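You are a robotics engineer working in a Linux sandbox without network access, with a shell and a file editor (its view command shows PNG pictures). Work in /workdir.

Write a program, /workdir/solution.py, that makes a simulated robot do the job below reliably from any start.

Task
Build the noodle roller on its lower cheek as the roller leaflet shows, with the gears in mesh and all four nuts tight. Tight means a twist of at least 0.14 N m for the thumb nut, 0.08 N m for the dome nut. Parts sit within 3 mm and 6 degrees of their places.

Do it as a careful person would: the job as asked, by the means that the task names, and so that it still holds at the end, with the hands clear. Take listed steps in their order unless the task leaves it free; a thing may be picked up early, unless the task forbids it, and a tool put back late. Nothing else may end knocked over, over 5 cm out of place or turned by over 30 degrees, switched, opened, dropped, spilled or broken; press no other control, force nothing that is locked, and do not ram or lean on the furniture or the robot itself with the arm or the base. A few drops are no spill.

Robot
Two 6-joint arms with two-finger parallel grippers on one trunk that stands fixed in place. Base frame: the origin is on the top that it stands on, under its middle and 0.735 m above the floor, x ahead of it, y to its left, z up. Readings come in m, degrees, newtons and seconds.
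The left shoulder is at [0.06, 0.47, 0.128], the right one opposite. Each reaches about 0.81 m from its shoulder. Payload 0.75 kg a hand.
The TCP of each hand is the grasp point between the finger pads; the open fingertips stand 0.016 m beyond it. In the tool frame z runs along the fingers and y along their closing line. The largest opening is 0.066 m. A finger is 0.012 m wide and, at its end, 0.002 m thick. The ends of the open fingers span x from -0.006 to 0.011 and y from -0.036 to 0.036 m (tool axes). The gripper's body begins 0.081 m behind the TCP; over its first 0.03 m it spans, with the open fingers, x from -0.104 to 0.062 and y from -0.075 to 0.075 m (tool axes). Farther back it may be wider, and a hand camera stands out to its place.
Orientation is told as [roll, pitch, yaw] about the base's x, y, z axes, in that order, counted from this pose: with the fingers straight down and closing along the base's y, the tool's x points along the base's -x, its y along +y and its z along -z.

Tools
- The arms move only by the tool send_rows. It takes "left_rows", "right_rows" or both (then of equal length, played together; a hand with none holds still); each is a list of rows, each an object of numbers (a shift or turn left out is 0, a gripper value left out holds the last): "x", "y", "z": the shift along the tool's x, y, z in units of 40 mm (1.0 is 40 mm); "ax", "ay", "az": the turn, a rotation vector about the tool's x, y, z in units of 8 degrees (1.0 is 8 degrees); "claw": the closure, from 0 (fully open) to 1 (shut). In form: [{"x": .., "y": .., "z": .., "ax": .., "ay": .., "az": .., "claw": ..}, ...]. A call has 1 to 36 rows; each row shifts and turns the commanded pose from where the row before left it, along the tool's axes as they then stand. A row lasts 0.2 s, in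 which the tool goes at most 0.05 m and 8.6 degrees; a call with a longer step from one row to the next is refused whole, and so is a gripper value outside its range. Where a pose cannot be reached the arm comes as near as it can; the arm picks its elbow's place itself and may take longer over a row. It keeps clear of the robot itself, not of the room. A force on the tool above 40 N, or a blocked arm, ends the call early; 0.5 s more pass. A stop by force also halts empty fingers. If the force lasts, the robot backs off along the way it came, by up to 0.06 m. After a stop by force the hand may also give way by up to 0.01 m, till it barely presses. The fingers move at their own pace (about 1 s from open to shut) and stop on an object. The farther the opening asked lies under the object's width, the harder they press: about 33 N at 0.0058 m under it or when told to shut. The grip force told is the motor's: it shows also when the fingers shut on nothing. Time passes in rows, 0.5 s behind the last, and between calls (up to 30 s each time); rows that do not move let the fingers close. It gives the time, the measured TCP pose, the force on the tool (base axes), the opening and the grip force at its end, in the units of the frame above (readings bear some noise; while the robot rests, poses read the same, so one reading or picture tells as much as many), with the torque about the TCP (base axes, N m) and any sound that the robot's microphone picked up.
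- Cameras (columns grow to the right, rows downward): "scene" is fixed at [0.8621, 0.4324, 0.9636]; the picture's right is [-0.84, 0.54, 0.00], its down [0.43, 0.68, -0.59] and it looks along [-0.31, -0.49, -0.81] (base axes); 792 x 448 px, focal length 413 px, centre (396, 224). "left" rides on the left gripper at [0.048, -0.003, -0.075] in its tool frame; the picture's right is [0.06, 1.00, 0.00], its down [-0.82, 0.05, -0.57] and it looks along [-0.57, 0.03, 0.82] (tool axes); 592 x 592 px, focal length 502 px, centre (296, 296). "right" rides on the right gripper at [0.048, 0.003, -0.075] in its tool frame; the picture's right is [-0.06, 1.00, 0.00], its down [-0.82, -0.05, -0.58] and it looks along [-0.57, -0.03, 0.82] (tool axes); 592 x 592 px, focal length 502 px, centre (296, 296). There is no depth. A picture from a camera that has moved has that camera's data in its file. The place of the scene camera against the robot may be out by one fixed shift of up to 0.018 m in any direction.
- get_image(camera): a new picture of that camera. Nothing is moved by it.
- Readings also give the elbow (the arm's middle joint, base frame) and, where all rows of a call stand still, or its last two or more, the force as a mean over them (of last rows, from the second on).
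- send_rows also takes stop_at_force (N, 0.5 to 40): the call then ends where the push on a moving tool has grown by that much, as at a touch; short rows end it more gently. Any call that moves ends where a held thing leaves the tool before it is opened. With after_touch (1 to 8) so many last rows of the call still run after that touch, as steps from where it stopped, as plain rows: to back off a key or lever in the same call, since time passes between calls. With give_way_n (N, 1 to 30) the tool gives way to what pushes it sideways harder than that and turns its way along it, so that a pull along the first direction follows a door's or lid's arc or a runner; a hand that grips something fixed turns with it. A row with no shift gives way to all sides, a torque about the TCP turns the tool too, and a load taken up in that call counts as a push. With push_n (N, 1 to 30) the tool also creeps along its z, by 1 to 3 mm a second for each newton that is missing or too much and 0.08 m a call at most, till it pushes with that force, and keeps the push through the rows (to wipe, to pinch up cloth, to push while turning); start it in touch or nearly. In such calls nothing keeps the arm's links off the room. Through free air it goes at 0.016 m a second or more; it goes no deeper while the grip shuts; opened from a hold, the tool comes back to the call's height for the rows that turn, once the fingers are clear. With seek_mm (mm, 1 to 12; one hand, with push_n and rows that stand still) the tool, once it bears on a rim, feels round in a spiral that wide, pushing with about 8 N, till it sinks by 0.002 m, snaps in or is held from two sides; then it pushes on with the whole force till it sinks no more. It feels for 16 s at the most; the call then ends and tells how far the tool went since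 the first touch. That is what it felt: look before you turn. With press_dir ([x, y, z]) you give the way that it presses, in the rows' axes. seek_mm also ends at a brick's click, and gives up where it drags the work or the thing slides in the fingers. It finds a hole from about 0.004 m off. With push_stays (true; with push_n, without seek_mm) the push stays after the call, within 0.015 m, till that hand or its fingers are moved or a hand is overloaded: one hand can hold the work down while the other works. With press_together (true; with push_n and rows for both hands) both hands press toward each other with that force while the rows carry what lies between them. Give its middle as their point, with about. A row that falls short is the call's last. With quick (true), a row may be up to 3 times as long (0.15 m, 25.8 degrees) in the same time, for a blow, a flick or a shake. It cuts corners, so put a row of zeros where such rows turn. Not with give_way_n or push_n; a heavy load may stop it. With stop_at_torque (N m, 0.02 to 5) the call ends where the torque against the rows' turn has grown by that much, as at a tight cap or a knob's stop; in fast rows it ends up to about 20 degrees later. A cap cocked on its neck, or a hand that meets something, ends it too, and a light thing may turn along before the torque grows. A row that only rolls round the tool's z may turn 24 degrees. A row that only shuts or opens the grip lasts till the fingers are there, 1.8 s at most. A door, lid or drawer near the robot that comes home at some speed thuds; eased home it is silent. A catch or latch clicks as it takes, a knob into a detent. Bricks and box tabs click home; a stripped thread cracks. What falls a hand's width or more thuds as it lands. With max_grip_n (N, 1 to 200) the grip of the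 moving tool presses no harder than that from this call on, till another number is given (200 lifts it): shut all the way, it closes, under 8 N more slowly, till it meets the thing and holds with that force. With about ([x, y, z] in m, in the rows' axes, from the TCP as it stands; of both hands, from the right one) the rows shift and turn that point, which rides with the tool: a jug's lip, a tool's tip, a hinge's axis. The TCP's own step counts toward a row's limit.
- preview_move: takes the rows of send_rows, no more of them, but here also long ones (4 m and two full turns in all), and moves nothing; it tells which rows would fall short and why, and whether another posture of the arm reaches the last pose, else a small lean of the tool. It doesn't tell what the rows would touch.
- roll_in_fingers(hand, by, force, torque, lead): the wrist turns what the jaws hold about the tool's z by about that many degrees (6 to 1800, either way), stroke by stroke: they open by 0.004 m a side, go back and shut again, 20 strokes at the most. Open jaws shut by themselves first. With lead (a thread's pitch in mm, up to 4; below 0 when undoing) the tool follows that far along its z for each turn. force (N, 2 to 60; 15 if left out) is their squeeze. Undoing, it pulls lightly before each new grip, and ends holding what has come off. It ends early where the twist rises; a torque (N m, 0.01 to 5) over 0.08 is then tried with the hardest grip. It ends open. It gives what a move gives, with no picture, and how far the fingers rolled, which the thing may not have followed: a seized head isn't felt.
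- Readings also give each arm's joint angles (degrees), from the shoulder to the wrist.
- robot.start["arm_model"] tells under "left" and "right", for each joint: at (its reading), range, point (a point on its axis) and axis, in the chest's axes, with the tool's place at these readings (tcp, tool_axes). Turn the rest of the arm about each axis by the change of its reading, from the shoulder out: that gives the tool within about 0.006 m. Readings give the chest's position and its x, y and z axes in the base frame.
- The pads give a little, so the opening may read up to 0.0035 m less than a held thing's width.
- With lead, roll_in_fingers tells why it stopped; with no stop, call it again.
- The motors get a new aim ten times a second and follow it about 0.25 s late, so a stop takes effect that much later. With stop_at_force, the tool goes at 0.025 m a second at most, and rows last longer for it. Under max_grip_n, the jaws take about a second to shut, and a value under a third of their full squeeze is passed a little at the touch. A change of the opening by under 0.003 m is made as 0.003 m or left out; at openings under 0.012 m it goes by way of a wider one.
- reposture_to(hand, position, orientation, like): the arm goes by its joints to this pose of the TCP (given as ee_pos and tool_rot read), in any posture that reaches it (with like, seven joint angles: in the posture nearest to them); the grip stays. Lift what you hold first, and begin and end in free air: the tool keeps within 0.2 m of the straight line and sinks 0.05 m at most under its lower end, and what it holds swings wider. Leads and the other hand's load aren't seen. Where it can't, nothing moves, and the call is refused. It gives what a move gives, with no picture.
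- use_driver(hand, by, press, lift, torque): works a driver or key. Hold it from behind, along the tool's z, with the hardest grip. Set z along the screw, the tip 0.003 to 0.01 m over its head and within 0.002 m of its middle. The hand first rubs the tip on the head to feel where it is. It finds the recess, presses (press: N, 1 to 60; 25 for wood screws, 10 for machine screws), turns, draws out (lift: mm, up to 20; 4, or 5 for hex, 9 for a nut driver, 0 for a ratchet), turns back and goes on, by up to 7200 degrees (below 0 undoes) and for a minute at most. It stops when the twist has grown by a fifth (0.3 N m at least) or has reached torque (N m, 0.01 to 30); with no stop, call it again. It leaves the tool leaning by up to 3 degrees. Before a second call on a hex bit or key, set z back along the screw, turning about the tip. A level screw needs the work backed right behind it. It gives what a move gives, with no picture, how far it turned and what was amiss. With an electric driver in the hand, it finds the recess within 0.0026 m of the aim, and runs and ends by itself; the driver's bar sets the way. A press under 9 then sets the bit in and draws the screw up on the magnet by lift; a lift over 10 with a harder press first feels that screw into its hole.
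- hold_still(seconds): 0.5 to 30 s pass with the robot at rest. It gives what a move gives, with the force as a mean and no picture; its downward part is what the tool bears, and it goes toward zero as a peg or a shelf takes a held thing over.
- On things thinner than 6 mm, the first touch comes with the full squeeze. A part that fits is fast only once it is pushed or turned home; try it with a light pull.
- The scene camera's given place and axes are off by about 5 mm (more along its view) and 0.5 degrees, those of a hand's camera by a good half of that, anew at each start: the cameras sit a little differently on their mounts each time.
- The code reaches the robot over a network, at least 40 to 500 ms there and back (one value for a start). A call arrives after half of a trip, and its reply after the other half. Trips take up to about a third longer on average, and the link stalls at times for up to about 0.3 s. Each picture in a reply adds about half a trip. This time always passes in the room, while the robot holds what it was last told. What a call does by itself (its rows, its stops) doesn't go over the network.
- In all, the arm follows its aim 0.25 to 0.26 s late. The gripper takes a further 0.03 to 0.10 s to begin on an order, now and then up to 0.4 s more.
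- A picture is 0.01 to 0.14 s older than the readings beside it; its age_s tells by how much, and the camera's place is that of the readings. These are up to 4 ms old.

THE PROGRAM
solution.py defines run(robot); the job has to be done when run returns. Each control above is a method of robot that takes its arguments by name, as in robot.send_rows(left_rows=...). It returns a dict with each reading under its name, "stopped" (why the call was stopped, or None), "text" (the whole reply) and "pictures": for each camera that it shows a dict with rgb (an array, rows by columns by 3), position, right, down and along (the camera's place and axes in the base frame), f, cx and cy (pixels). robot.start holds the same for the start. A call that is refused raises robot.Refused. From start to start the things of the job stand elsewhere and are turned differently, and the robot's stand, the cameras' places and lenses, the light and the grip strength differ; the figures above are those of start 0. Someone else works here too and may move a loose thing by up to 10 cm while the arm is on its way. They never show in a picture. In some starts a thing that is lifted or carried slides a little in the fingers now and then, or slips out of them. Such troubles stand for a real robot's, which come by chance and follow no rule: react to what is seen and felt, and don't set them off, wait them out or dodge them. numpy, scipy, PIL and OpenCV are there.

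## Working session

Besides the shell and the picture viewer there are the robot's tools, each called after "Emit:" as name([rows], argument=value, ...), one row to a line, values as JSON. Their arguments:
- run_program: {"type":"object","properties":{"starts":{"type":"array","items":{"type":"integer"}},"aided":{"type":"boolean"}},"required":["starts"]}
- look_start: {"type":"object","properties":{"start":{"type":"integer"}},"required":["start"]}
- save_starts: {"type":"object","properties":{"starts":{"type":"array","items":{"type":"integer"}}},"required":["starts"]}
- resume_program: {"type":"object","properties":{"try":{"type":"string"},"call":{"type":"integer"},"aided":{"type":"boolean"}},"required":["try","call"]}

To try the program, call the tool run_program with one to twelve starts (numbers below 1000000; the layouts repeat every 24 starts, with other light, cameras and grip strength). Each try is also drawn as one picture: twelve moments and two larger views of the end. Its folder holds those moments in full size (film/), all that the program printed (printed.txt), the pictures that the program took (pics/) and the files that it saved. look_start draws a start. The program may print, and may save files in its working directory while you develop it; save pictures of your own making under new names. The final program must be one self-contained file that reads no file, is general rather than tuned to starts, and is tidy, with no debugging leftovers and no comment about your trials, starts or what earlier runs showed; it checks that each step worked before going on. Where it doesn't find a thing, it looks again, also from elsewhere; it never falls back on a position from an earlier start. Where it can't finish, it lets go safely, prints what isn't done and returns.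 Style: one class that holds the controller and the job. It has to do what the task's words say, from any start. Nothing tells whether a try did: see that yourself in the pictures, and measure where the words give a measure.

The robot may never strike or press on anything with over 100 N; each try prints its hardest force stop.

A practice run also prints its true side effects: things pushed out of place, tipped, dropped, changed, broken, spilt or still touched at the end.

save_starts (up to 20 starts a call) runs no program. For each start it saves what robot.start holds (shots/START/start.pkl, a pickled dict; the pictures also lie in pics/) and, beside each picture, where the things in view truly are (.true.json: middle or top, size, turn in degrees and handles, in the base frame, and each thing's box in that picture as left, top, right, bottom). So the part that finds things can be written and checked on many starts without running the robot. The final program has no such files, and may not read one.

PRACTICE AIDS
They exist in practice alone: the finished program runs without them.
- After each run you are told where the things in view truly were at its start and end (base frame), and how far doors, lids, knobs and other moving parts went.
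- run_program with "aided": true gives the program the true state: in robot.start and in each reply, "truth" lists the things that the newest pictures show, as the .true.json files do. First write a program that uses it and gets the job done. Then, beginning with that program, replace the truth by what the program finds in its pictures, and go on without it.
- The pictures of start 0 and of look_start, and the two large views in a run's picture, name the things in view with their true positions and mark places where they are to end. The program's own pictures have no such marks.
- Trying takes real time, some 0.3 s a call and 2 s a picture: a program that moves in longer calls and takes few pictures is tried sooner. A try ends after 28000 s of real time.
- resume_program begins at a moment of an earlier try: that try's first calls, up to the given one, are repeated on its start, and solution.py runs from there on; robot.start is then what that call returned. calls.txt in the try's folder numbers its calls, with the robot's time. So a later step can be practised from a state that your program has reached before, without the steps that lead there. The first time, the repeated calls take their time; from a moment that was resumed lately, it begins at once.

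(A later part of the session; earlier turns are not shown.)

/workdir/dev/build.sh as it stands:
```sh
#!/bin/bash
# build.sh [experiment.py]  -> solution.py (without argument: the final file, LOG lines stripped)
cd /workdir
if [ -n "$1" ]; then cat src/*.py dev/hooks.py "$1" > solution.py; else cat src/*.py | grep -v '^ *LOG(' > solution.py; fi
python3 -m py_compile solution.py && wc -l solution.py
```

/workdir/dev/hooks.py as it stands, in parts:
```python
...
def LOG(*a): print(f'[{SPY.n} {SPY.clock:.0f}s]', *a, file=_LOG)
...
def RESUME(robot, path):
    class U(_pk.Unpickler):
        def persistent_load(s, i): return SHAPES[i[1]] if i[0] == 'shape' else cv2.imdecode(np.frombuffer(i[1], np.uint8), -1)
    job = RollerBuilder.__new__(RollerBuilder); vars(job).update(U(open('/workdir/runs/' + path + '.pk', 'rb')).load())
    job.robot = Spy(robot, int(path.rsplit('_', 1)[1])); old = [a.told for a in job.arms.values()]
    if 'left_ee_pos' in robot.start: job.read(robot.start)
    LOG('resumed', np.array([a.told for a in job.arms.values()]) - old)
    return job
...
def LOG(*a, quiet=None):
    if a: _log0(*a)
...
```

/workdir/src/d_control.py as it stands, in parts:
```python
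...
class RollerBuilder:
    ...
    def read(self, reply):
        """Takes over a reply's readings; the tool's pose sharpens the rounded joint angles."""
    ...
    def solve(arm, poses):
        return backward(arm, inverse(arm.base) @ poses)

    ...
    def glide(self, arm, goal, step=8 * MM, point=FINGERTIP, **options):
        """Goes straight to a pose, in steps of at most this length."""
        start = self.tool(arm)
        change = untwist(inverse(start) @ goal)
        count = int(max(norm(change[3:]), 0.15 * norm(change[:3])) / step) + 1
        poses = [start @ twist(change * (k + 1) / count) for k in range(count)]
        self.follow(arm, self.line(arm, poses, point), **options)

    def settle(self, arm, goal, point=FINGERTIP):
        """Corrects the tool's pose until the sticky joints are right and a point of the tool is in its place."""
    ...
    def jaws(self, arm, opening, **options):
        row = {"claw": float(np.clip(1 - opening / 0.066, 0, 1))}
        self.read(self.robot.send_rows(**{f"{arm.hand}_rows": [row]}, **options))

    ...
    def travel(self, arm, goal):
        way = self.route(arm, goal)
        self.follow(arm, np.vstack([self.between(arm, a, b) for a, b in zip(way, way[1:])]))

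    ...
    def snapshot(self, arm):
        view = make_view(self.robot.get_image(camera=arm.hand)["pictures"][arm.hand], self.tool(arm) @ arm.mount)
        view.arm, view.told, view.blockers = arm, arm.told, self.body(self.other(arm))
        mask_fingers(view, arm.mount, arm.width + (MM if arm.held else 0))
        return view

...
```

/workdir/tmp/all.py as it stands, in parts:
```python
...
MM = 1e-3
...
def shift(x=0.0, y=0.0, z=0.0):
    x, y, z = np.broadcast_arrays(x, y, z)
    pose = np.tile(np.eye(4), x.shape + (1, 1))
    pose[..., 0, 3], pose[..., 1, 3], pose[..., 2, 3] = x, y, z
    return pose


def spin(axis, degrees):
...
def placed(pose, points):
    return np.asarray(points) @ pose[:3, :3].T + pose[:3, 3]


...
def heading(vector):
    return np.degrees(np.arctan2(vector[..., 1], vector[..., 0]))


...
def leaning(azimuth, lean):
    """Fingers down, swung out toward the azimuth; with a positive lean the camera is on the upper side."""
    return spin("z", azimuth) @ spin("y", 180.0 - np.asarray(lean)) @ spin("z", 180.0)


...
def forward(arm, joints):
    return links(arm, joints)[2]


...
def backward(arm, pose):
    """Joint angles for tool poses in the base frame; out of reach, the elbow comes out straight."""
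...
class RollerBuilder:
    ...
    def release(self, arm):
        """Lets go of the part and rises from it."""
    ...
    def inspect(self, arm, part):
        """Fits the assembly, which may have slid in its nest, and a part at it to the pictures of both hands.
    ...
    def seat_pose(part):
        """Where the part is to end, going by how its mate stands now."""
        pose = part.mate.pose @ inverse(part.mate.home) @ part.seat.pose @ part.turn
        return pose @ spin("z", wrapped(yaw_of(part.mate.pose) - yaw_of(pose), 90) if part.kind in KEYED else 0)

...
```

```bash
cd /workdir; cat > exp/roll.py <<'EOF'
def nut_truth(job, p):
    job.snapshot(job.arms['right'])
    return [(np.array(t['centre']) * 1e3, t['yaw'], t['tilt']) for t in SPY.truth or [] if t['name'] == p.kind and t['centre'][2] > .1]
def run(robot):
    try:
        job = RESUME(robot, '015_start14/state_172')
        arm = job.arms['left']; p = arm.held; job.release(arm)
        p.pose = shift(z=3 * MM) @ job.seat_pose(p); job.inspect(arm, p)
        def roll(w, by, **o):
            n = int(abs(by) / 23.9) + 1; t0 = SPY.clock
            job.read(job.robot.send_rows(left_rows=([{'claw': 1 - w / .066}] if w is not None else []) + [{'az': by / n / 8}] * n, **o))
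            arm.aim = arm.aim @ spin('z', by)
            LOG('roll', w, by, '%.1fs' % (SPY.clock - t0), (job.tool(arm) - tool)[:3, 3] * 1e3, 'T%d' % (1e3 * forward(arm, arm.told)[:3, 2] @ job.reply['left_torque']), 'lag%d' % (100 * (backward(arm, arm.aim) - arm.told)[5]), arm.width * 1e3, job.reply['left_grip_force'], nut_truth(job, p) if arm.width < .031 else '')
            return job.reply['stopped']
        for lean in (28, 15):
            h = (p.pose - job.seat_pose(p))[2, 3]; LOG('lean', lean, 'h', h * 1e3, nut_truth(job, p))
            c = placed(job.seat_pose(p), (0, 0, h + 9.5 * MM))
            tool = shift(*c) @ leaning(heading(c - placed(arm.base, arm.shoulder)) + 180, -lean) @ shift(z=-12 * MM)
            job.jaws(arm, .04); job.travel(arm, job.solve(arm, shift(z=20 * MM) @ tool)); job.glide(arm, shift(z=5 * MM) @ tool); job.settle(arm, tool)
            if lean == 28:
                roll(None, 150); roll(0, -60, max_grip_n=8); roll(None, -45); roll(None, -195)
                roll(.037, 300); roll(0, -60, max_grip_n=4); roll(None, -240); roll(.037, 150)
            else:
                roll(None, -150); roll(0, 60, max_grip_n=8); roll(None, 240)
                for k in range(6):
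                    roll(.036, -300)
                    if roll(0, 300, stop_at_torque=.12): break
                roll(.036, -30)
            job.glide(arm, shift(z=30 * MM) @ job.tool(arm), push=0); LOG('up', (job.tool(arm) - tool)[:3, 3] * 1e3)
            job.inspect(arm, p)
    except Exception: LOG(_tb.format_exc())
EOF
dev/build.sh exp/roll.py
```

```text
1617 solution.py
```

Emit:
resume_program(try="015_start14", call=172, aided=true)

```text
start 14: the program ran to its end; ended at 298 s after 26 calls; force stops 0; side effects: none; picture: runs/017_start14/film.png
truly, at the start (base frame, m): bush middle [0.626, -0.154, 0.02], turned -146.0 degrees; bush middle [0.353, 0.037, 0.02], turned 26.0 degrees; bush middle [0.608, 0.154, 0.02], turned -40.0 degrees; upper cheek middle [0.435, 0.342, 0.031], turned 97.0 degrees; bush middle [0.585, -0.251, 0.02], turned 154.0 degrees; spacer sleeve middle [0.394, -0.122, 0.062], turned 97.0 degrees; short roller middle [0.5, -0.21, 0.081], turned 97.0 degrees; spacer sleeve middle [0.408, -0.241, 0.062], turned 97.0 degrees; gear middle [0.336, 0.143, 0.017], turned -91.0 degrees; long roller middle [0.49, -0.13, 0.094], turned 97.0 degrees; gear middle [0.549, 0.172, 0.017], turned -43.0 degrees; spacer sleeve middle [0.401, -0.181, 0.062], turned 97.0 degrees; crank middle [0.55, 0.101, 0.031], turned 98.0 degrees; thumb nut middle [0.408, 0.223, 0.02], turned 3.0 degrees; thumb nut middle [0.493, 0.503, 0.008], turned -77.0 degrees; thumb nut middle [0.605, 0.324, 0.02], turned -77.0 degrees
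truly, at the end (base frame, m): bush middle [0.626, -0.154, 0.02], turned -146.0 degrees; bush middle [0.353, 0.037, 0.02], turned 26.0 degrees; bush middle [0.608, 0.154, 0.02], turned -40.0 degrees; upper cheek middle [0.435, 0.341, 0.031], turned 97.0 degrees; bush middle [0.586, -0.251, 0.02], turned 154.0 degrees; spacer sleeve middle [0.394, -0.122, 0.062], turned 97.0 degrees; short roller middle [0.5, -0.21, 0.081], turned 97.0 degrees; spacer sleeve middle [0.408, -0.241, 0.062], turned 97.0 degrees; gear middle [0.336, 0.142, 0.017], turned -91.0 degrees; long roller middle [0.491, -0.13, 0.094], turned 97.0 degrees; gear middle [0.549, 0.172, 0.017], turned -43.0 degrees; spacer sleeve middle [0.401, -0.181, 0.062], turned 97.0 degrees; crank middle [0.55, 0.101, 0.031], turned 98.0 degrees; thumb nut middle [0.4, 0.134, 0.142], turned 123.0 degrees; thumb nut middle [0.493, 0.503, 0.008], turned -77.0 degrees; thumb nut middle [0.605, 0.323, 0.02], turned -77.0 degrees
```

```bash
cd /workdir; ls runs | tail -1; dev/lg $(ls runs | tail -1) 500 | grep -v " see " | sed 's/array//'
```

```text
017_start14
172 resumed [[0 0 0 0 0 0]
 [0 0 0 0 0 0]]
178 lean 28 h 2.28736544300176 [(([400., 134., 141.]), 31.0, 0)]
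185 roll None 150 2.0s [0.4 -1.3 0.8] T-47 lag-41 40.099999999999994 0 
187 roll 0 -60 2.4s [1.5 1.1 0.1] T106 lag116 27.5 7.7 [(([400., 134., 141.]), 85.0, 0)]
189 roll None -45 1.3s [1.6 0.4 0.6] T149 lag148 27.7 8.7 [(([401., 132., 143.]), 131.0, 1)]
191 roll None -195 2.7s [0 -1.3 0.8] T112 lag54 27.5 6.7 [(([400., 134., 142.]), -29.0, 0)]
192 roll 0.037 300 3.9s [0.3 -1.0 1.] T-83 lag-71 37.400000000000006 0 
194 roll 0 -60 2.2s [1.4 0.8 0.7] T137 lag98 27.7 4.8 [(([400., 134., 142.]), 24.0, 0)]
195 !! send_rows stopped in row 6 (left hand): the held thing left the tool; the commanded pose is now the measured one ['stopped in row 6 (left hand): the held thing left the tool; the commanded pose is now the measured one']
196 roll None -240 2.4s [-0.7 -1.3 0.5] T-69 lag11507 25.4 4.5 [(([407., 132., 148.]), 126.0, 3)]
197 roll 0.037 150 2.8s [-0.3 -1.5 0.7] T-16 lag11456 37.3 0.1 
198 !! send_rows None ['left hand out of reach, approached as far as the arm can: row 8 (row 8: joint 6 at its end (1 is at the shoulder); short by 0.001 m and 6.0 degrees)']
198 Traceback (most recent call last):
 File "solution.py", line 1615, in run
 job.glide(arm, shift(z=30 * MM) @ job.tool(arm), push=0); LOG('up', (job.tool(arm) - tool)[:3, 3] * 1e3)
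 ~~~~~~~~~^^^^^^^^^^^^^^^^^^^^^^^^^^^^^^^^^^^^^^^^^^^^^^^
 File "solution.py", line 1080, in glide
 self.follow(arm, self.line(arm, poses, point), **options)
 ~~~~~~~~~~~^^^^^^^^^^^^^^^^^^^^^^^^^^^^^^^^^^^^^^^^^^^^^^
 File "solution.py", line 1045, in follow
 self.send(arm, forward(arm, np.(aims)), **options)
 ~~~~~~~~~^^^^^^^^^^^^^^^^^^^^^^^^^^^^^^^^^^^^^^^^^^^^^^
 File "solution.py", line 1024, in send
 raise Trouble(f"the {arm.hand} arm stopped: {self.reply['stopped'] or 'out of reach'}")
<run_path>.Trouble: the left arm stopped: out of reach
```

```bash
cd /workdir && ls -la . src exp dev && wc -l src/*.py
```

```text
.:
total 136
drwxr-xr-x 12 agent agent  4096 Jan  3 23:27 .
drwxr-xr-x 22 root  root   4096 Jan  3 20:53 ..
drwxr-xr-x  2 agent agent  4096 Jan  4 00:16 __pycache__
drwxr-xr-x  2 agent agent  4096 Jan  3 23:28 dev
drwxr-xr-x  2 agent agent  4096 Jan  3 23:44 exp
drwxr-xr-x  2 agent agent  4096 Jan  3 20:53 pics
drwxr-xr-x 39 agent agent  4096 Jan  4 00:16 runs
drwxr-xr-x 26 agent agent  4096 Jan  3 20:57 shots
-rw-r--r--  1 agent agent 85552 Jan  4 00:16 solution.py
drwxr-xr-x  2 agent agent  4096 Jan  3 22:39 src
drwxr-xr-x  2 agent agent  4096 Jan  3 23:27 src_ctx3
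drwxr-xr-x  3 agent agent  4096 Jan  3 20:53 start0
drwxr-xr-x  2 agent agent  4096 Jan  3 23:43 tmp

dev:
total 84
drwxr-xr-x  2 agent agent 4096 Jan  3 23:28 .
drwxr-xr-x 12 agent agent 4096 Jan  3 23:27 ..
-rw-r--r--  1 agent agent 4957 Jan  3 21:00 base0.py
-rwxr-xr-x  1 agent agent  300 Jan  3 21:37 build.sh
-rw-r--r--  1 agent agent 3250 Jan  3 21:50 bundle.py
-rw-r--r--  1 agent agent 5348 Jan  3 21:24 cal0.py
-rw-r--r--  1 agent agent 2319 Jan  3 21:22 cal1.py
-rw-r--r--  1 agent agent 6930 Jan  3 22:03 dims.py
-rw-r--r--  1 agent agent  377 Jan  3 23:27 ed.py
-rw-r--r--  1 agent agent  610 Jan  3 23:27 fake.py
-rw-r--r--  1 agent agent 3632 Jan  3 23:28 hooks.py
-rwxr-xr-x  1 agent agent  236 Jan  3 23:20 lg
-rw-r--r--  1 agent agent 5764 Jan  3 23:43 lib.py
-rwxr-xr-x  1 agent agent  833 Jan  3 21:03 mont.py
-rw-r--r--  1 agent agent  636 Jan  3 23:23 show.py
-rw-r--r--  1 agent agent 1673 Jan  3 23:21 trace.py
-rw-r--r--  1 agent agent  637 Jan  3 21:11 u.py

exp:
total 32
drwxr-xr-x  2 agent agent 4096 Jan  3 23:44 .
drwxr-xr-x 12 agent agent 4096 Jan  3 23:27 ..
-rw-r--r--  1 agent agent  757 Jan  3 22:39 first.py
-rw-r--r--  1 agent agent 1020 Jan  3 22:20 noise.py
-rw-r--r--  1 agent agent 2176 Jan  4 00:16 roll.py
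-rw-r--r--  1 agent agent 2813 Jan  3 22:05 settle.py
-rw-r--r--  1 agent agent 1476 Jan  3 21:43 survey.py
-rw-r--r--  1 agent agent 3214 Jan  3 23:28 thread.py

src:
total 100
drwxr-xr-x  2 agent agent  4096 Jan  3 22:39 .
drwxr-xr-x 12 agent agent  4096 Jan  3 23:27 ..
-rw-r--r--  1 agent agent 10641 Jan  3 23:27 a_geometry.py
-rw-r--r--  1 agent agent 10428 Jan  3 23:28 b_shapes.py
-rw-r--r--  1 agent agent 25930 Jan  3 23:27 c_vision.py
-rw-r--r--  1 agent agent 18073 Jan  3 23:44 d_control.py
-rw-r--r--  1 agent agent  1719 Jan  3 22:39 e_finding.py
-rw-r--r--  1 agent agent  2733 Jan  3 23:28 f_planning.py
-rw-r--r--  1 agent agent 10220 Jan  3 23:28 g_handling.py
  263 src/a_geometry.py
  192 src/b_shapes.py
  487 src/c_vision.py
  336 src/d_control.py
   33 src/e_finding.py
   41 src/f_planning.py
  174 src/g_handling.py
 1526 total
```

```bash
cd /workdir && cat src/a_geometry.py src/b_shapes.py
```

```text
"""Builds the noodle roller with two tilted hands, by fitting part models to the hand cameras' pictures.

Poses are 4x4 matrices in metres, angles are degrees. The working frame is the roller board's: its origin
is on the table under the middle of the lower cheek's bush holes, and x points to the cheek's foot.
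"""
from types import SimpleNamespace as Record

import cv2
import numpy as np
from scipy.optimize import least_squares
from scipy.spatial.transform import Rotation

MM = 1e-3
HANDS = ("left", "right")
SIDE = {"left": -1, "right": 1}


# ---------------------------------------------------------------- frames

def shift(x=0.0, y=0.0, z=0.0):
    x, y, z = np.broadcast_arrays(x, y, z)
    pose = np.tile(np.eye(4), x.shape + (1, 1))
    pose[..., 0, 3], pose[..., 1, 3], pose[..., 2, 3] = x, y, z
    return pose


def spin(axis, degrees):
    angle = np.radians(degrees)
    i, j = {"x": (1, 2), "y": (2, 0), "z": (0, 1)}[axis]
    pose = np.zeros(np.shape(angle) + (4, 4)) + np.eye(4)
    pose[..., i, i] = pose[..., j, j] = np.cos(angle)
    pose[..., j, i], pose[..., i, j] = np.sin(angle), -np.sin(angle)
    return pose


def frame(axes, origin):
    pose = np.eye(4)
    pose[:3, :3], pose[:3, 3] = axes, origin
    return pose


def inverse(pose):
    return np.linalg.inv(pose)


def placed(pose, points):
    return np.asarray(points) @ pose[:3, :3].T + pose[:3, 3]


def twist(change):
    """The pose that a rotation vector (radians) and a shift make."""
    return frame(cv2.Rodrigues(np.array(change[:3], float))[0], change[3:])


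def untwist(pose):
    return np.r_[Rotation.from_matrix(pose[:3, :3]).as_rotvec(), pose[:3, 3]]


def norm(vectors):
    return np.sqrt((np.asarray(vectors) ** 2).sum(-1))


def unit(vectors):
    return vectors / np.maximum(norm(vectors), 1e-12)[..., None]


def gap(a, b):
    """Distance and angle between two poses."""
    change = untwist(inverse(a) @ b)
    return norm(change[3:]), np.degrees(norm(change[:3]))


def heading(vector):
    return np.degrees(np.arctan2(vector[..., 1], vector[..., 0]))


def yaw_of(pose):
    return heading(pose[..., :3, 0])


def tilt_of(pose):
    return np.degrees(np.arccos(np.clip(pose[..., 2, 2], -1, 1)))


def wrapped(angle, period=360.0):
    return (angle + period / 2) % period - period / 2


def leaning(azimuth, lean):
    """Fingers down, swung out toward the azimuth; with a positive lean the camera is on the upper side."""
    return spin("z", azimuth) @ spin("y", 180.0 - np.asarray(lean)) @ spin("z", 180.0)


def grid(*ranges):
    return [values.ravel() for values in np.meshgrid(*ranges, indexing="ij")]


# ---------------------------------------------------------------- the arm

UPPER_ARM, FOREARM, HAND_LENGTH, ELBOW_CROOK = 0.30587, 0.3, 0.19975, 11.226
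JOINT_LOW = np.array([-110, -70, 27, -125, 16, -171])
JOINT_HIGH = np.array([110, 67, 160, 125, 122, 171])
DEAD_BAND, BAND_PER_LEVER = np.array([0.22, 0.1, 0.53, 0.15, 0.13, 0.3]), np.array([0, 72, 0, 0, 0, 0])
LEAD, LEAD_PER_LEVER = np.array([0, 0.33, 0.3, 0, 0, 0]), np.array([0, 167, 170, 170, 170, 0])
FRICTION_DOUBT = np.array([[[1, tie], [tie, 1]] for tie in (0.5, 0.3, 0.3, 0.8, 0.8, 0.8)]) * np.array(
    [0.12, 0.3, 0.3, 0.1, 0.13, 0.1])[:, None, None] ** 2
AIM_NOISE = np.array([0.08, 0.12, 0.2, 0.25, 0.22, 0.25])
STIFFNESS = np.array([1.4, 4.2, 4.1, 0.7, 1.5, 0.28])
STICKY = np.arange(6) < 3
LEAST_MOTION = np.array([0.025, 0.025, 0.035, 0.1, 0.07, 0.2])
PARKED = np.array([0.0, -25, 95, 0, 70, 0])
FULL_OPENING = 0.0662
FINGERTIP = np.array([3.4, 0, 16.5]) * MM


def links(arm, joints):
    """Poses of the elbow, the wrist and the tool in the base frame for six joint angles."""
    q = np.moveaxis(np.asarray(joints, float), -1, 0)
    side = SIDE[arm.hand]
    elbow = shift(*arm.shoulder) @ spin("z", side * q[0]) @ spin("y", q[1] + ELBOW_CROOK) @ shift(z=UPPER_ARM)
    wrist = elbow @ spin("y", q[2] - ELBOW_CROOK) @ shift(z=FOREARM) @ spin("z", side * q[3]) @ spin("y", q[4])
    return elbow, wrist, wrist @ spin("z", side * q[5]) @ shift(z=HAND_LENGTH)


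def forward(arm, joints):
    return links(arm, joints)[2]


def jacobian(arm, joints, point=(0, 0, 0)):
    """Turn (radians) and shift of a point of the tool for a degree of each joint, in the base frame."""
    elbow, wrist, tool = links(arm, joints)
    side = SIDE[arm.hand]
    axes = np.array([(0, 0, side), elbow[:3, 1], elbow[:3, 1], side * unit(wrist[:3, 3] - elbow[:3, 3]),
                     wrist[:3, 1], side * tool[:3, 2]])
    levers = placed(tool, point) - ([arm.shoulder] * 2 + [elbow[:3, 3]] + [wrist[:3, 3]] * 3)
    return np.radians(np.c_[axes, np.cross(axes, levers)].T)


def backward(arm, pose):
    """Joint angles for tool poses in the base frame; out of reach, the elbow comes out straight."""
    side = SIDE[arm.hand]
    wrist = pose[..., :3, 3] - HAND_LENGTH * pose[..., :3, 2] - arm.shoulder
    bend = np.arccos(np.clip((norm(wrist) ** 2 - UPPER_ARM ** 2 - FOREARM ** 2) / (2 * UPPER_ARM * FOREARM), -1, 1))
    lift = np.arctan2(norm(wrist[..., :2]), wrist[..., 2])
    lift = np.degrees(lift - np.arctan2(FOREARM * np.sin(bend), UPPER_ARM + FOREARM * np.cos(bend)))
    swing, bend = heading(wrist), np.degrees(bend)
    rest = np.swapaxes(spin("z", swing) @ spin("y", lift + bend), -1, -2) @ pose
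    roll = np.degrees(np.arctan2(rest[..., 2, 1], -rest[..., 2, 0]))
    return np.stack([side * swing, lift - ELBOW_CROOK, bend + ELBOW_CROOK, side * heading(rest[..., :3, 2]),
                     tilt_of(rest), side * roll], -1)


def joint_margin(joints):
    return np.minimum(joints - JOINT_LOW, JOINT_HIGH - joints).min(-1)


def box_points(low, high, spacing=11):
    """Points over the faces of a box; all in mm."""
    ranges = [np.linspace(a, b, 2 + int((b - a) / spacing)) for a, b in zip(low, high)]
    points = np.stack(grid(*ranges), 1)
    return points[((points == low) | (points == high)).any(1)]


def finger_points():
    """Points over the finger on the +y side of shut jaws, in mm from its tip."""
    points = []
    for back in (0, 3, 6, 10, 15, 21, 28, 37, 48, 59, 69, 80):
        half = 5 + 0.22 * back + 0.0014 * back ** 2 if back < 75 else 20
        for x in np.linspace(-half, half, 3 + int(half / 7)):
            points += [(x, y, -back) for y in (0, min(1 + 0.44 * back, 23))]
    return np.array(points)


FINGER = FINGERTIP + finger_points() * MM
HAND_BODY = np.vstack([
    box_points((-16, -75, -101), (19, 75, -76), 9),
    box_points((19, -35, -106), (35, 35, -95)),
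    box_points((-26, -30, -215), (26, 30, -101), 15),
    box_points((-68, -17, -135), (-26, 17, -108), 14),
    placed(shift(-85, 0, -105) @ spin("y", 25), box_points((-20, -27, -13), (20, 27, 13))),
    placed(shift(52.5, 0, -84) @ spin("y", -35), box_points((-8, -11, -8), (8, 11, 8))),
]) * MM
HAND_MARGIN = np.r_[np.tile(np.clip(0.05 * (FINGERTIP[2] - FINGER[:, 2]), 0, 3 * MM), 2), [4 * MM] * len(HAND_BODY)]


def hand_points(opening):
    finger = FINGER + (0, opening / 2, 0)
    return np.vstack([finger, finger * (1, -1, 1), HAND_BODY])


# ---------------------------------------------------------------- solids

def block(low, high):
    """A box between two corners given in mm."""
    low, high = np.array(low) * MM, np.array(high) * MM
    return Record(pose=shift(*(low + high) / 2), half=(high - low) / 2, round=False)


def drum(radius, bottom, top, x=0, y=0):
    """An upright cylinder given in mm."""
    return Record(pose=shift(x * MM, y * MM, (bottom + top) * MM / 2),
                  half=np.array([radius, radius, (top - bottom) / 2]) * MM, round=True)


def solids_at(pose, solids):
    return [Record(pose=pose @ solid.pose, half=solid.half, round=solid.round) for solid in solids]


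def distances(points, solid):
    local = np.abs((points - solid.pose[:3, 3]) @ solid.pose[:3, :3])
    if solid.round:
        beyond = np.stack([np.hypot(local[..., 0], local[..., 1]), local[..., 2]], -1) - solid.half[1:]
    else:
        beyond = local - solid.half
    return norm(np.maximum(beyond, 0)) + np.minimum(beyond.max(-1), 0)


def clearance(points, margins, solids, enough=0.015):
    """The least room that balls round the points have to the table and the solids.

    The balls count as larger against thin solids, which might otherwise pass between them.
    """
    room = min(enough, (points[:, 2] - margins).min())
    if not solids:
        return room
    poses = np.array([solid.pose for solid in solids])
    extent = (np.abs(poses[:, :3, :3]) @ np.array([solid.half for solid in solids])[..., None])[..., 0]
    extent += enough + np.max(margins)
    near = ((poses[:, :3, 3] + extent > points.min(0)) & (poses[:, :3, 3] - extent < points.max(0))).all(1)
    for index in np.flatnonzero(near):
        swelling = 2 * np.minimum(margins, 2 * MM) * (solids[index].half[:2].max() < 6.5 * MM)
        room = min(room, (distances(points, solids[index]) - margins - swelling).min())
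    return room


def hidden(points, eye, solids, skin=0.3 * MM):
    """Which points the solids hide from the eye."""
    if not solids or not len(points):
        return np.zeros(len(points), bool)
    poses = np.array([solid.pose for solid in solids])
    half = np.array([solid.half for solid in solids])[:, None] - skin
    rounded = np.array([solid.round for solid in solids])[:, None]
    start = (points - poses[:, None, :3, 3]) @ poses[:, :3, :3]
    ray = (eye - points) @ poses[:, :3, :3] + 1e-12
    first, second = (-half - start) / ray, (half - start) / ray
    enter, leave = np.minimum(first, second).max(-1), np.maximum(first, second).min(-1)
    a = (ray[..., :2] ** 2).sum(-1)
    b = (ray[..., :2] * start[..., :2]).sum(-1)
    root = np.sqrt(np.maximum(b * b - a * ((start[..., :2] ** 2).sum(-1) - half[..., 0] ** 2), 0))
    enter = np.where(rounded, np.maximum(enter, (-b - root) / a), enter)
    leave = np.where(rounded, np.minimum(leave, (root - b) / a), leave)
    return (np.minimum(leave, 1) > np.maximum(enter, 0)).any(0)


def arm_solids(arm, joints):
    """Rough solids round an arm, in the base frame."""
    elbow, _, tool = links(arm, joints)
    half = arm.width / MM / 2
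    hand = [block((-16, -75, -101), (35, 75, -76)), block((-106, -28, -135), (0, 28, -88)),
            block((35, -12, -100), (64, 12, -73)), block((-28, -32, -220), (28, 32, -101))]
    for wide, thick, low, high in ((7, 5, 9, 17), (10, 10, -3, 9), (16, 19, -25, -3), (27, 24, -76, -25)):
        hand += [block((3.4 - wide, y, low), (3.4 + wide, y + thick, high)) for y in (half, -half - thick)]
    return solids_at(tool, hand) + solids_at(elbow @ spin("y", joints[2] - ELBOW_CROOK), [drum(40, -30, 300)])


# ---------------------------------------------------------------- the kit (mm)

def circle(radius, x=0, y=0, count=40):
    angle = np.linspace(0, 2 * np.pi, count, endpoint=False)
    return np.c_[x + radius * np.cos(angle), y + radius * np.sin(angle)]


def rectangle(x0, x1, y0, y1):
    return np.array([(x0, y0), (x1, y0), (x1, y1), (x0, y1)], float)


def square(side):
    return rectangle(-side / 2, side / 2, -side / 2, side / 2)


def edge(a, b, face, other_face, sharp, spacing):
    """Samples of an edge: place, direction, both faces' normals, whether it is a crease, length."""
    length = norm(b - a)
    count = max(1, round(length / spacing))
    return [np.r_[(a + (b - a) * (k + 0.5) / count) * MM, unit(b - a), face, other_face, sharp, length * MM / count]
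            for k in range(count)]


def loft(levels, spacing=1.6, ends=(True, True)):
    """Edges of a body through anticlockwise outlines, each given with its height."""
    rings = [np.c_[outline, np.full(len(outline), height)] for outline, height in levels]
    walls = [unit(np.cross(np.roll(low + high, -1, 0) - low - high, high - low)) for low, high in zip(rings, rings[1:])]
    up = np.tile([0.0, 0, 1], (len(rings[0]), 1))
    faces = [-up] + walls + [up]
    samples = []
    for k, ring in enumerate(rings):
        wanted = ends[0] if k == 0 else ends[1] or k < len(walls)
        for i, corner in enumerate(ring):
            if wanted:
                below, above = faces[k][i], faces[k + 1][i]
                samples += edge(corner, ring[(i + 1) % len(ring)], below, above, below @ above < 0.5, spacing)
            if k < len(walls):
                before, after = walls[k][i - 1], walls[k][i]
                samples += edge(corner, rings[k + 1][i], before, after, before @ after < 0.1, spacing)
    return samples


def prism(outline, bottom, top, **options):
    return loft([(outline, bottom), (outline, top)], **options)


def mouth(outline, height, facing, spacing=1.6):
    """Edges of a hole's rim in a face that looks up (1) or down (-1)."""
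    ring, face = np.c_[outline, np.full(len(outline), height)][::-1], (0, 0, facing)
    return [sample for a, b in zip(ring, np.roll(ring, -1, 0)) for sample in edge(a, b, face, face, True, spacing)]


def turned(profile, x=0, y=0, count=40, **options):
    """Edges of a round body, from its radii and their heights."""
    return loft([(circle(radius, x, y, count), height) for radius, height in profile], **options)


def gear_outline():
    tooth = [(11.55, -10.1), (14.85, -6), (16.7, -2.1), (16.7, 2.1), (14.85, 6), (11.55, 10.1)]
    return np.array([(radius * np.cos(angle), radius * np.sin(angle)) for middle in range(0, 360, 30)
                     for radius, offset in tooth for angle in [np.radians(middle + offset)]])


def shape(edges, solids, period=0, middle=None):
    """A model; it looks the same again when turned about its z by the period (0: by any angle)."""
    edges = np.array(edges)
    _, spread_out = np.unique(np.round(edges[:, :3] / (5 * MM)), axis=0, return_index=True)
    middle = (edges[:, :3].min(0) + edges[:, :3].max(0)) / 2 if middle is None else np.array(middle) * MM
    return Record(edges=edges, points=edges[spread_out, :3], solids=solids, period=period, middle=middle,
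                  radius=norm(edges[:, :3] - middle).max())


def roller_shape(square_top, thread_top=None):
    edges = (turned([(4.9, 0), (6, 1.1), (6, 13)], count=24) + prism(circle(14), 13, 103.4, spacing=3)
             + prism(circle(6, count=24), 103.4, 123)
             + loft([(square(7.7), 123), (square(7.7), square_top - 0.5), (square(6.8), square_top)]))
    solids = [drum(6, 1, 13), drum(14, 13, 103.4), drum(6, 103.4, 123),
              block((-3.8, -3.8, 123), (3.8, 3.8, square_top - 0.5))]
    if thread_top:
        edges += turned([(2.85, square_top), (2.85, thread_top - 1.2), (1.7, thread_top)], count=16)
        solids.append(drum(2.85, square_top, thread_top - 0.8))
    return shape(edges, solids, 90)


BOARD_TOP = 12 * MM
RODS = [(58, 0), (0, 64), (0, -64)]
LONG_AXLE, SHORT_AXLE = AXLES = [(0, 14.6), (0, -14.6)]
CHEEK_SIDE = [(86, 46), (76, 46), (70, 21), (24, 21), (24, 72), (14, 82), (-14, 82), (-24, 72)]
CHEEK_OUTLINE = np.array(CHEEK_SIDE + [(x, -y) for x, y in CHEEK_SIDE[::-1]], float)
CHEEK_SOLIDS = [block((-24, -72, 0), (24, 72, 10)), block((-14, -82, 0), (14, 82, 10)),
                block((24, -21, 0), (76, 21, 10)), block((76, -46, 0), (86, 46, 10))]
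CHEEK_EDGES = prism(CHEEK_OUTLINE, 0, 10, spacing=2.5, ends=(False, True))
BUSH_HOLES = [sample for axle in AXLES for sample in mouth(circle(9.77, *axle, 24), 10, 1)]

SHAPES = {
    "lower cheek": shape(CHEEK_EDGES + BUSH_HOLES, CHEEK_SOLIDS, 360),
    "rod": shape(turned([(3.9, 0), (3.9, 120.8), (2.7, 122)], count=24, ends=(False, True)), [drum(4, 0, 121.3)]),
    "upper cheek": shape(
        CHEEK_EDGES + BUSH_HOLES + [sample for rod in RODS for sample in mouth(circle(5.15, *rod, 16), 10, 1)],
        CHEEK_SOLIDS, 360, (17, 0, 5)),
    "bush": shape(
        prism(circle(12.53), 9, 16) + turned([(8, 0), (8.9, 0.9), (8.9, 9)])
        + mouth(circle(7.1, count=24), 16, 1) + mouth(circle(6.7, count=24), 0, -1),
        [drum(12.5, 9, 16), drum(8.9, 0.7, 9)]),
    "thumb nut": shape(
        prism(circle(13.5), 4, 15) + prism(circle(8, count=24), 0, 4)
        + mouth(circle(4.35, count=16), 15, 1) + mouth(circle(4.9, count=16), 0, -1),
        [drum(13.5, 4, 15), drum(8, 0, 4)]),
    "dome nut": shape(
        prism(circle(10.8), 0.4, 11.4) + turned([(10.4, 11.4), (8.4, 16), (4.3, 19.1)], ends=(False, True))
        + mouth(circle(3.8, count=16), 0, -1), [drum(10.8, 0.4, 11.4), drum(8.4, 11.4, 16), drum(4.3, 16, 19)]),
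    "gear": shape(
        prism(gear_outline(), 0, 10) + mouth(square(8.35), 10, 1) + mouth(square(8.35), 0, -1),
        [drum(11.6, 0, 10)] + [solid for angle in range(0, 180, 30)
                               for solid in solids_at(spin("z", angle), [block((-15.3, -1.7, 0), (15.3, 1.7, 10))])], 90),
    "crank": shape(
        prism(circle(9.5), 0, 16) + prism(rectangle(0, 60, -5.55, 5.55), 11.6, 15.6)
        + turned([(4.6, 16), (8.1, 21), (8.1, 42), (4.6, 46.2)], 55)
        + mouth(square(8.4), 16, 1) + mouth(square(8.4), 0, -1),
        [drum(9.5, 0, 16), block((7, -5.5, 11.6), (60, 5.5, 15.6)), drum(8, 21, 42, 55), drum(4.6, 16, 46, 55)],
        360, (18, 0, 13)),
    "sleeve": shape(
        prism(circle(7.95, count=32), 0, 99, spacing=3) + mouth(circle(4.55, count=16), 99, 1)
        + mouth(circle(4.55, count=16), 0, -1), [drum(8, 0, 99)]),
    "short roller": roller_shape(134),
    "long roller": roller_shape(149, 159),
}
LEAFLET = shape(mouth(rectangle(-297, 0, -210, 210), 0, 1, spacing=8), [block((-297, -210, -4), (0, 210, 0))])
LEAFLET_SLOPE = 60.0
BOARD_LINE = np.array(mouth(rectangle(-65.5, 236.2, -365.7, 366.2), 11.75, 1, spacing=5))
BOARD = block((-80, -380, 0), (250, 380, 12))
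FIXTURES = [BOARD, block((40, -312, 12), (80, -188, 32)), drum(4, 12, 29, 169, 275),
            block((160, 323, 12), (180, 335, 24)), block((10, 182, 12), (50, 198, 26)),
            block((10, 332, 12), (50, 348, 26)), block((101, 235, 12), (115, 295, 26)),
            *[drum(5.5, 12, 24, x, side * y) for x, y in ((91.5, 30), (-30, 50), (0, 88)) for side in (-1, 1)]]
KIT_PLACES = [("lower cheek", (0, 0, 12)), ("upper cheek", (30, 265, 26)), ("long roller", (60, -210, 14.3)),
              ("short roller", (60, -290, 14.3)), ("sleeve", (-35, -190, 12)), ("sleeve", (-35, -250, 12)),
              ("sleeve", (-35, -310, 12)), *[("rod", (*rod, 22)) for rod in RODS]]


# ---------------------------------------------------------------- grips and seats (mm)

AZIMUTHS, LEANS = np.meshgrid(np.arange(0, 360, 10), np.arange(-180, 180, 3), indexing="ij")


def grip_site(width, low, high, x=0, y=0, beyond=5, every=10, first=0, cost=0.0):
    """Tool poses in a part's frame that take an upright band of it, for each azimuth and lean."""
    sine, cosine = np.sin(np.radians(LEANS)), np.cos(np.radians(LEANS))
    height = np.where(cosine > 0.4, low + 1 + 5 * np.abs(sine), (low + high) / 2 - 4 * cosine)
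    tools = (shift(x * MM, y * MM) @ spin("z", AZIMUTHS) @ shift(beyond * sine * MM, 0, height * MM)
             @ leaning(0, LEANS) @ shift(*-FINGERTIP))
    return Record(width=width * MM, tools=tools, centre=np.array([x, y, (low + high) / 2]) * MM,
                  cost=np.where((AZIMUTHS - first) % every, np.inf, cost))


GRIP_SITES = {
    "bush": [grip_site(25, 9, 16), grip_site(25, 11, 16, beyond=1, cost=4)],
    "thumb nut": [grip_site(27, 3, 15), grip_site(27, 8, 15, beyond=3, cost=4)],
    "dome nut": [grip_site(21.5, 1, 11.4), grip_site(21.5, 5, 11.4, beyond=3, cost=4)],
    "gear": [grip_site(33.4, 1, 10, every=30), grip_site(33.4, 4, 10, beyond=3, every=30, cost=4)],
    "sleeve": [grip_site(16, 79, 99, beyond=11)],
    "short roller": [grip_site(12, 104, 123, beyond=9)],
    "long roller": [grip_site(12, 104, 123, beyond=9)],
    "crank": [grip_site(19, 2, 16, beyond=7), grip_site(16.2, 23, 42, x=55, beyond=9, cost=3)],
    "upper cheek": ([grip_site(42, -4, 10, x=x, every=180, cost=(x - 17) / 4) for x in (32, 37, 44, 52)]
                    + [grip_site(48, -4, 10, y=side * y, every=180, first=90, cost=y / 4)
                       for side in (-1, 1) for y in (29, 34, 41, 50)]),
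}


KEYED = ("gear", "crank")
TURNING = KEYED + ("short roller", "long roller")


def seat(kind, place, height, depth, mate, yaw=0):
    """Where a part ends in the assembly, how far above that it first meets its mate, and the mate's kind."""
    return Record(kind=kind, pose=shift(*np.array([*place, height]) * MM) @ spin("z", yaw), depth=depth * MM, mate=mate)


SEATS = [
    *[seat("bush", axle, 13, 9, "lower cheek") for axle in AXLES],
    seat("short roller", SHORT_AXLE, 16, 13, "bush", yaw=15), seat("long roller", LONG_AXLE, 16, 13, "bush"),
    *[seat("sleeve", rod, 22, 122, "rod") for rod in RODS],
    seat("upper cheek", (0, 0), 121, 54, "lower cheek"),
    seat("bush", SHORT_AXLE, 122, 28, "short roller"), seat("bush", LONG_AXLE, 122, 53, "long roller"),
    *[seat("thumb nut", rod, 131, 13, "rod") for rod in RODS],
    seat("gear", SHORT_AXLE, 139, 11, "short roller", yaw=15), seat("gear", LONG_AXLE, 139, 36, "long roller"),
    seat("crank", LONG_AXLE, 149, 26, "long roller", yaw=180),
    seat("dome nut", LONG_AXLE, 165, 10, "long roller"),
]
```

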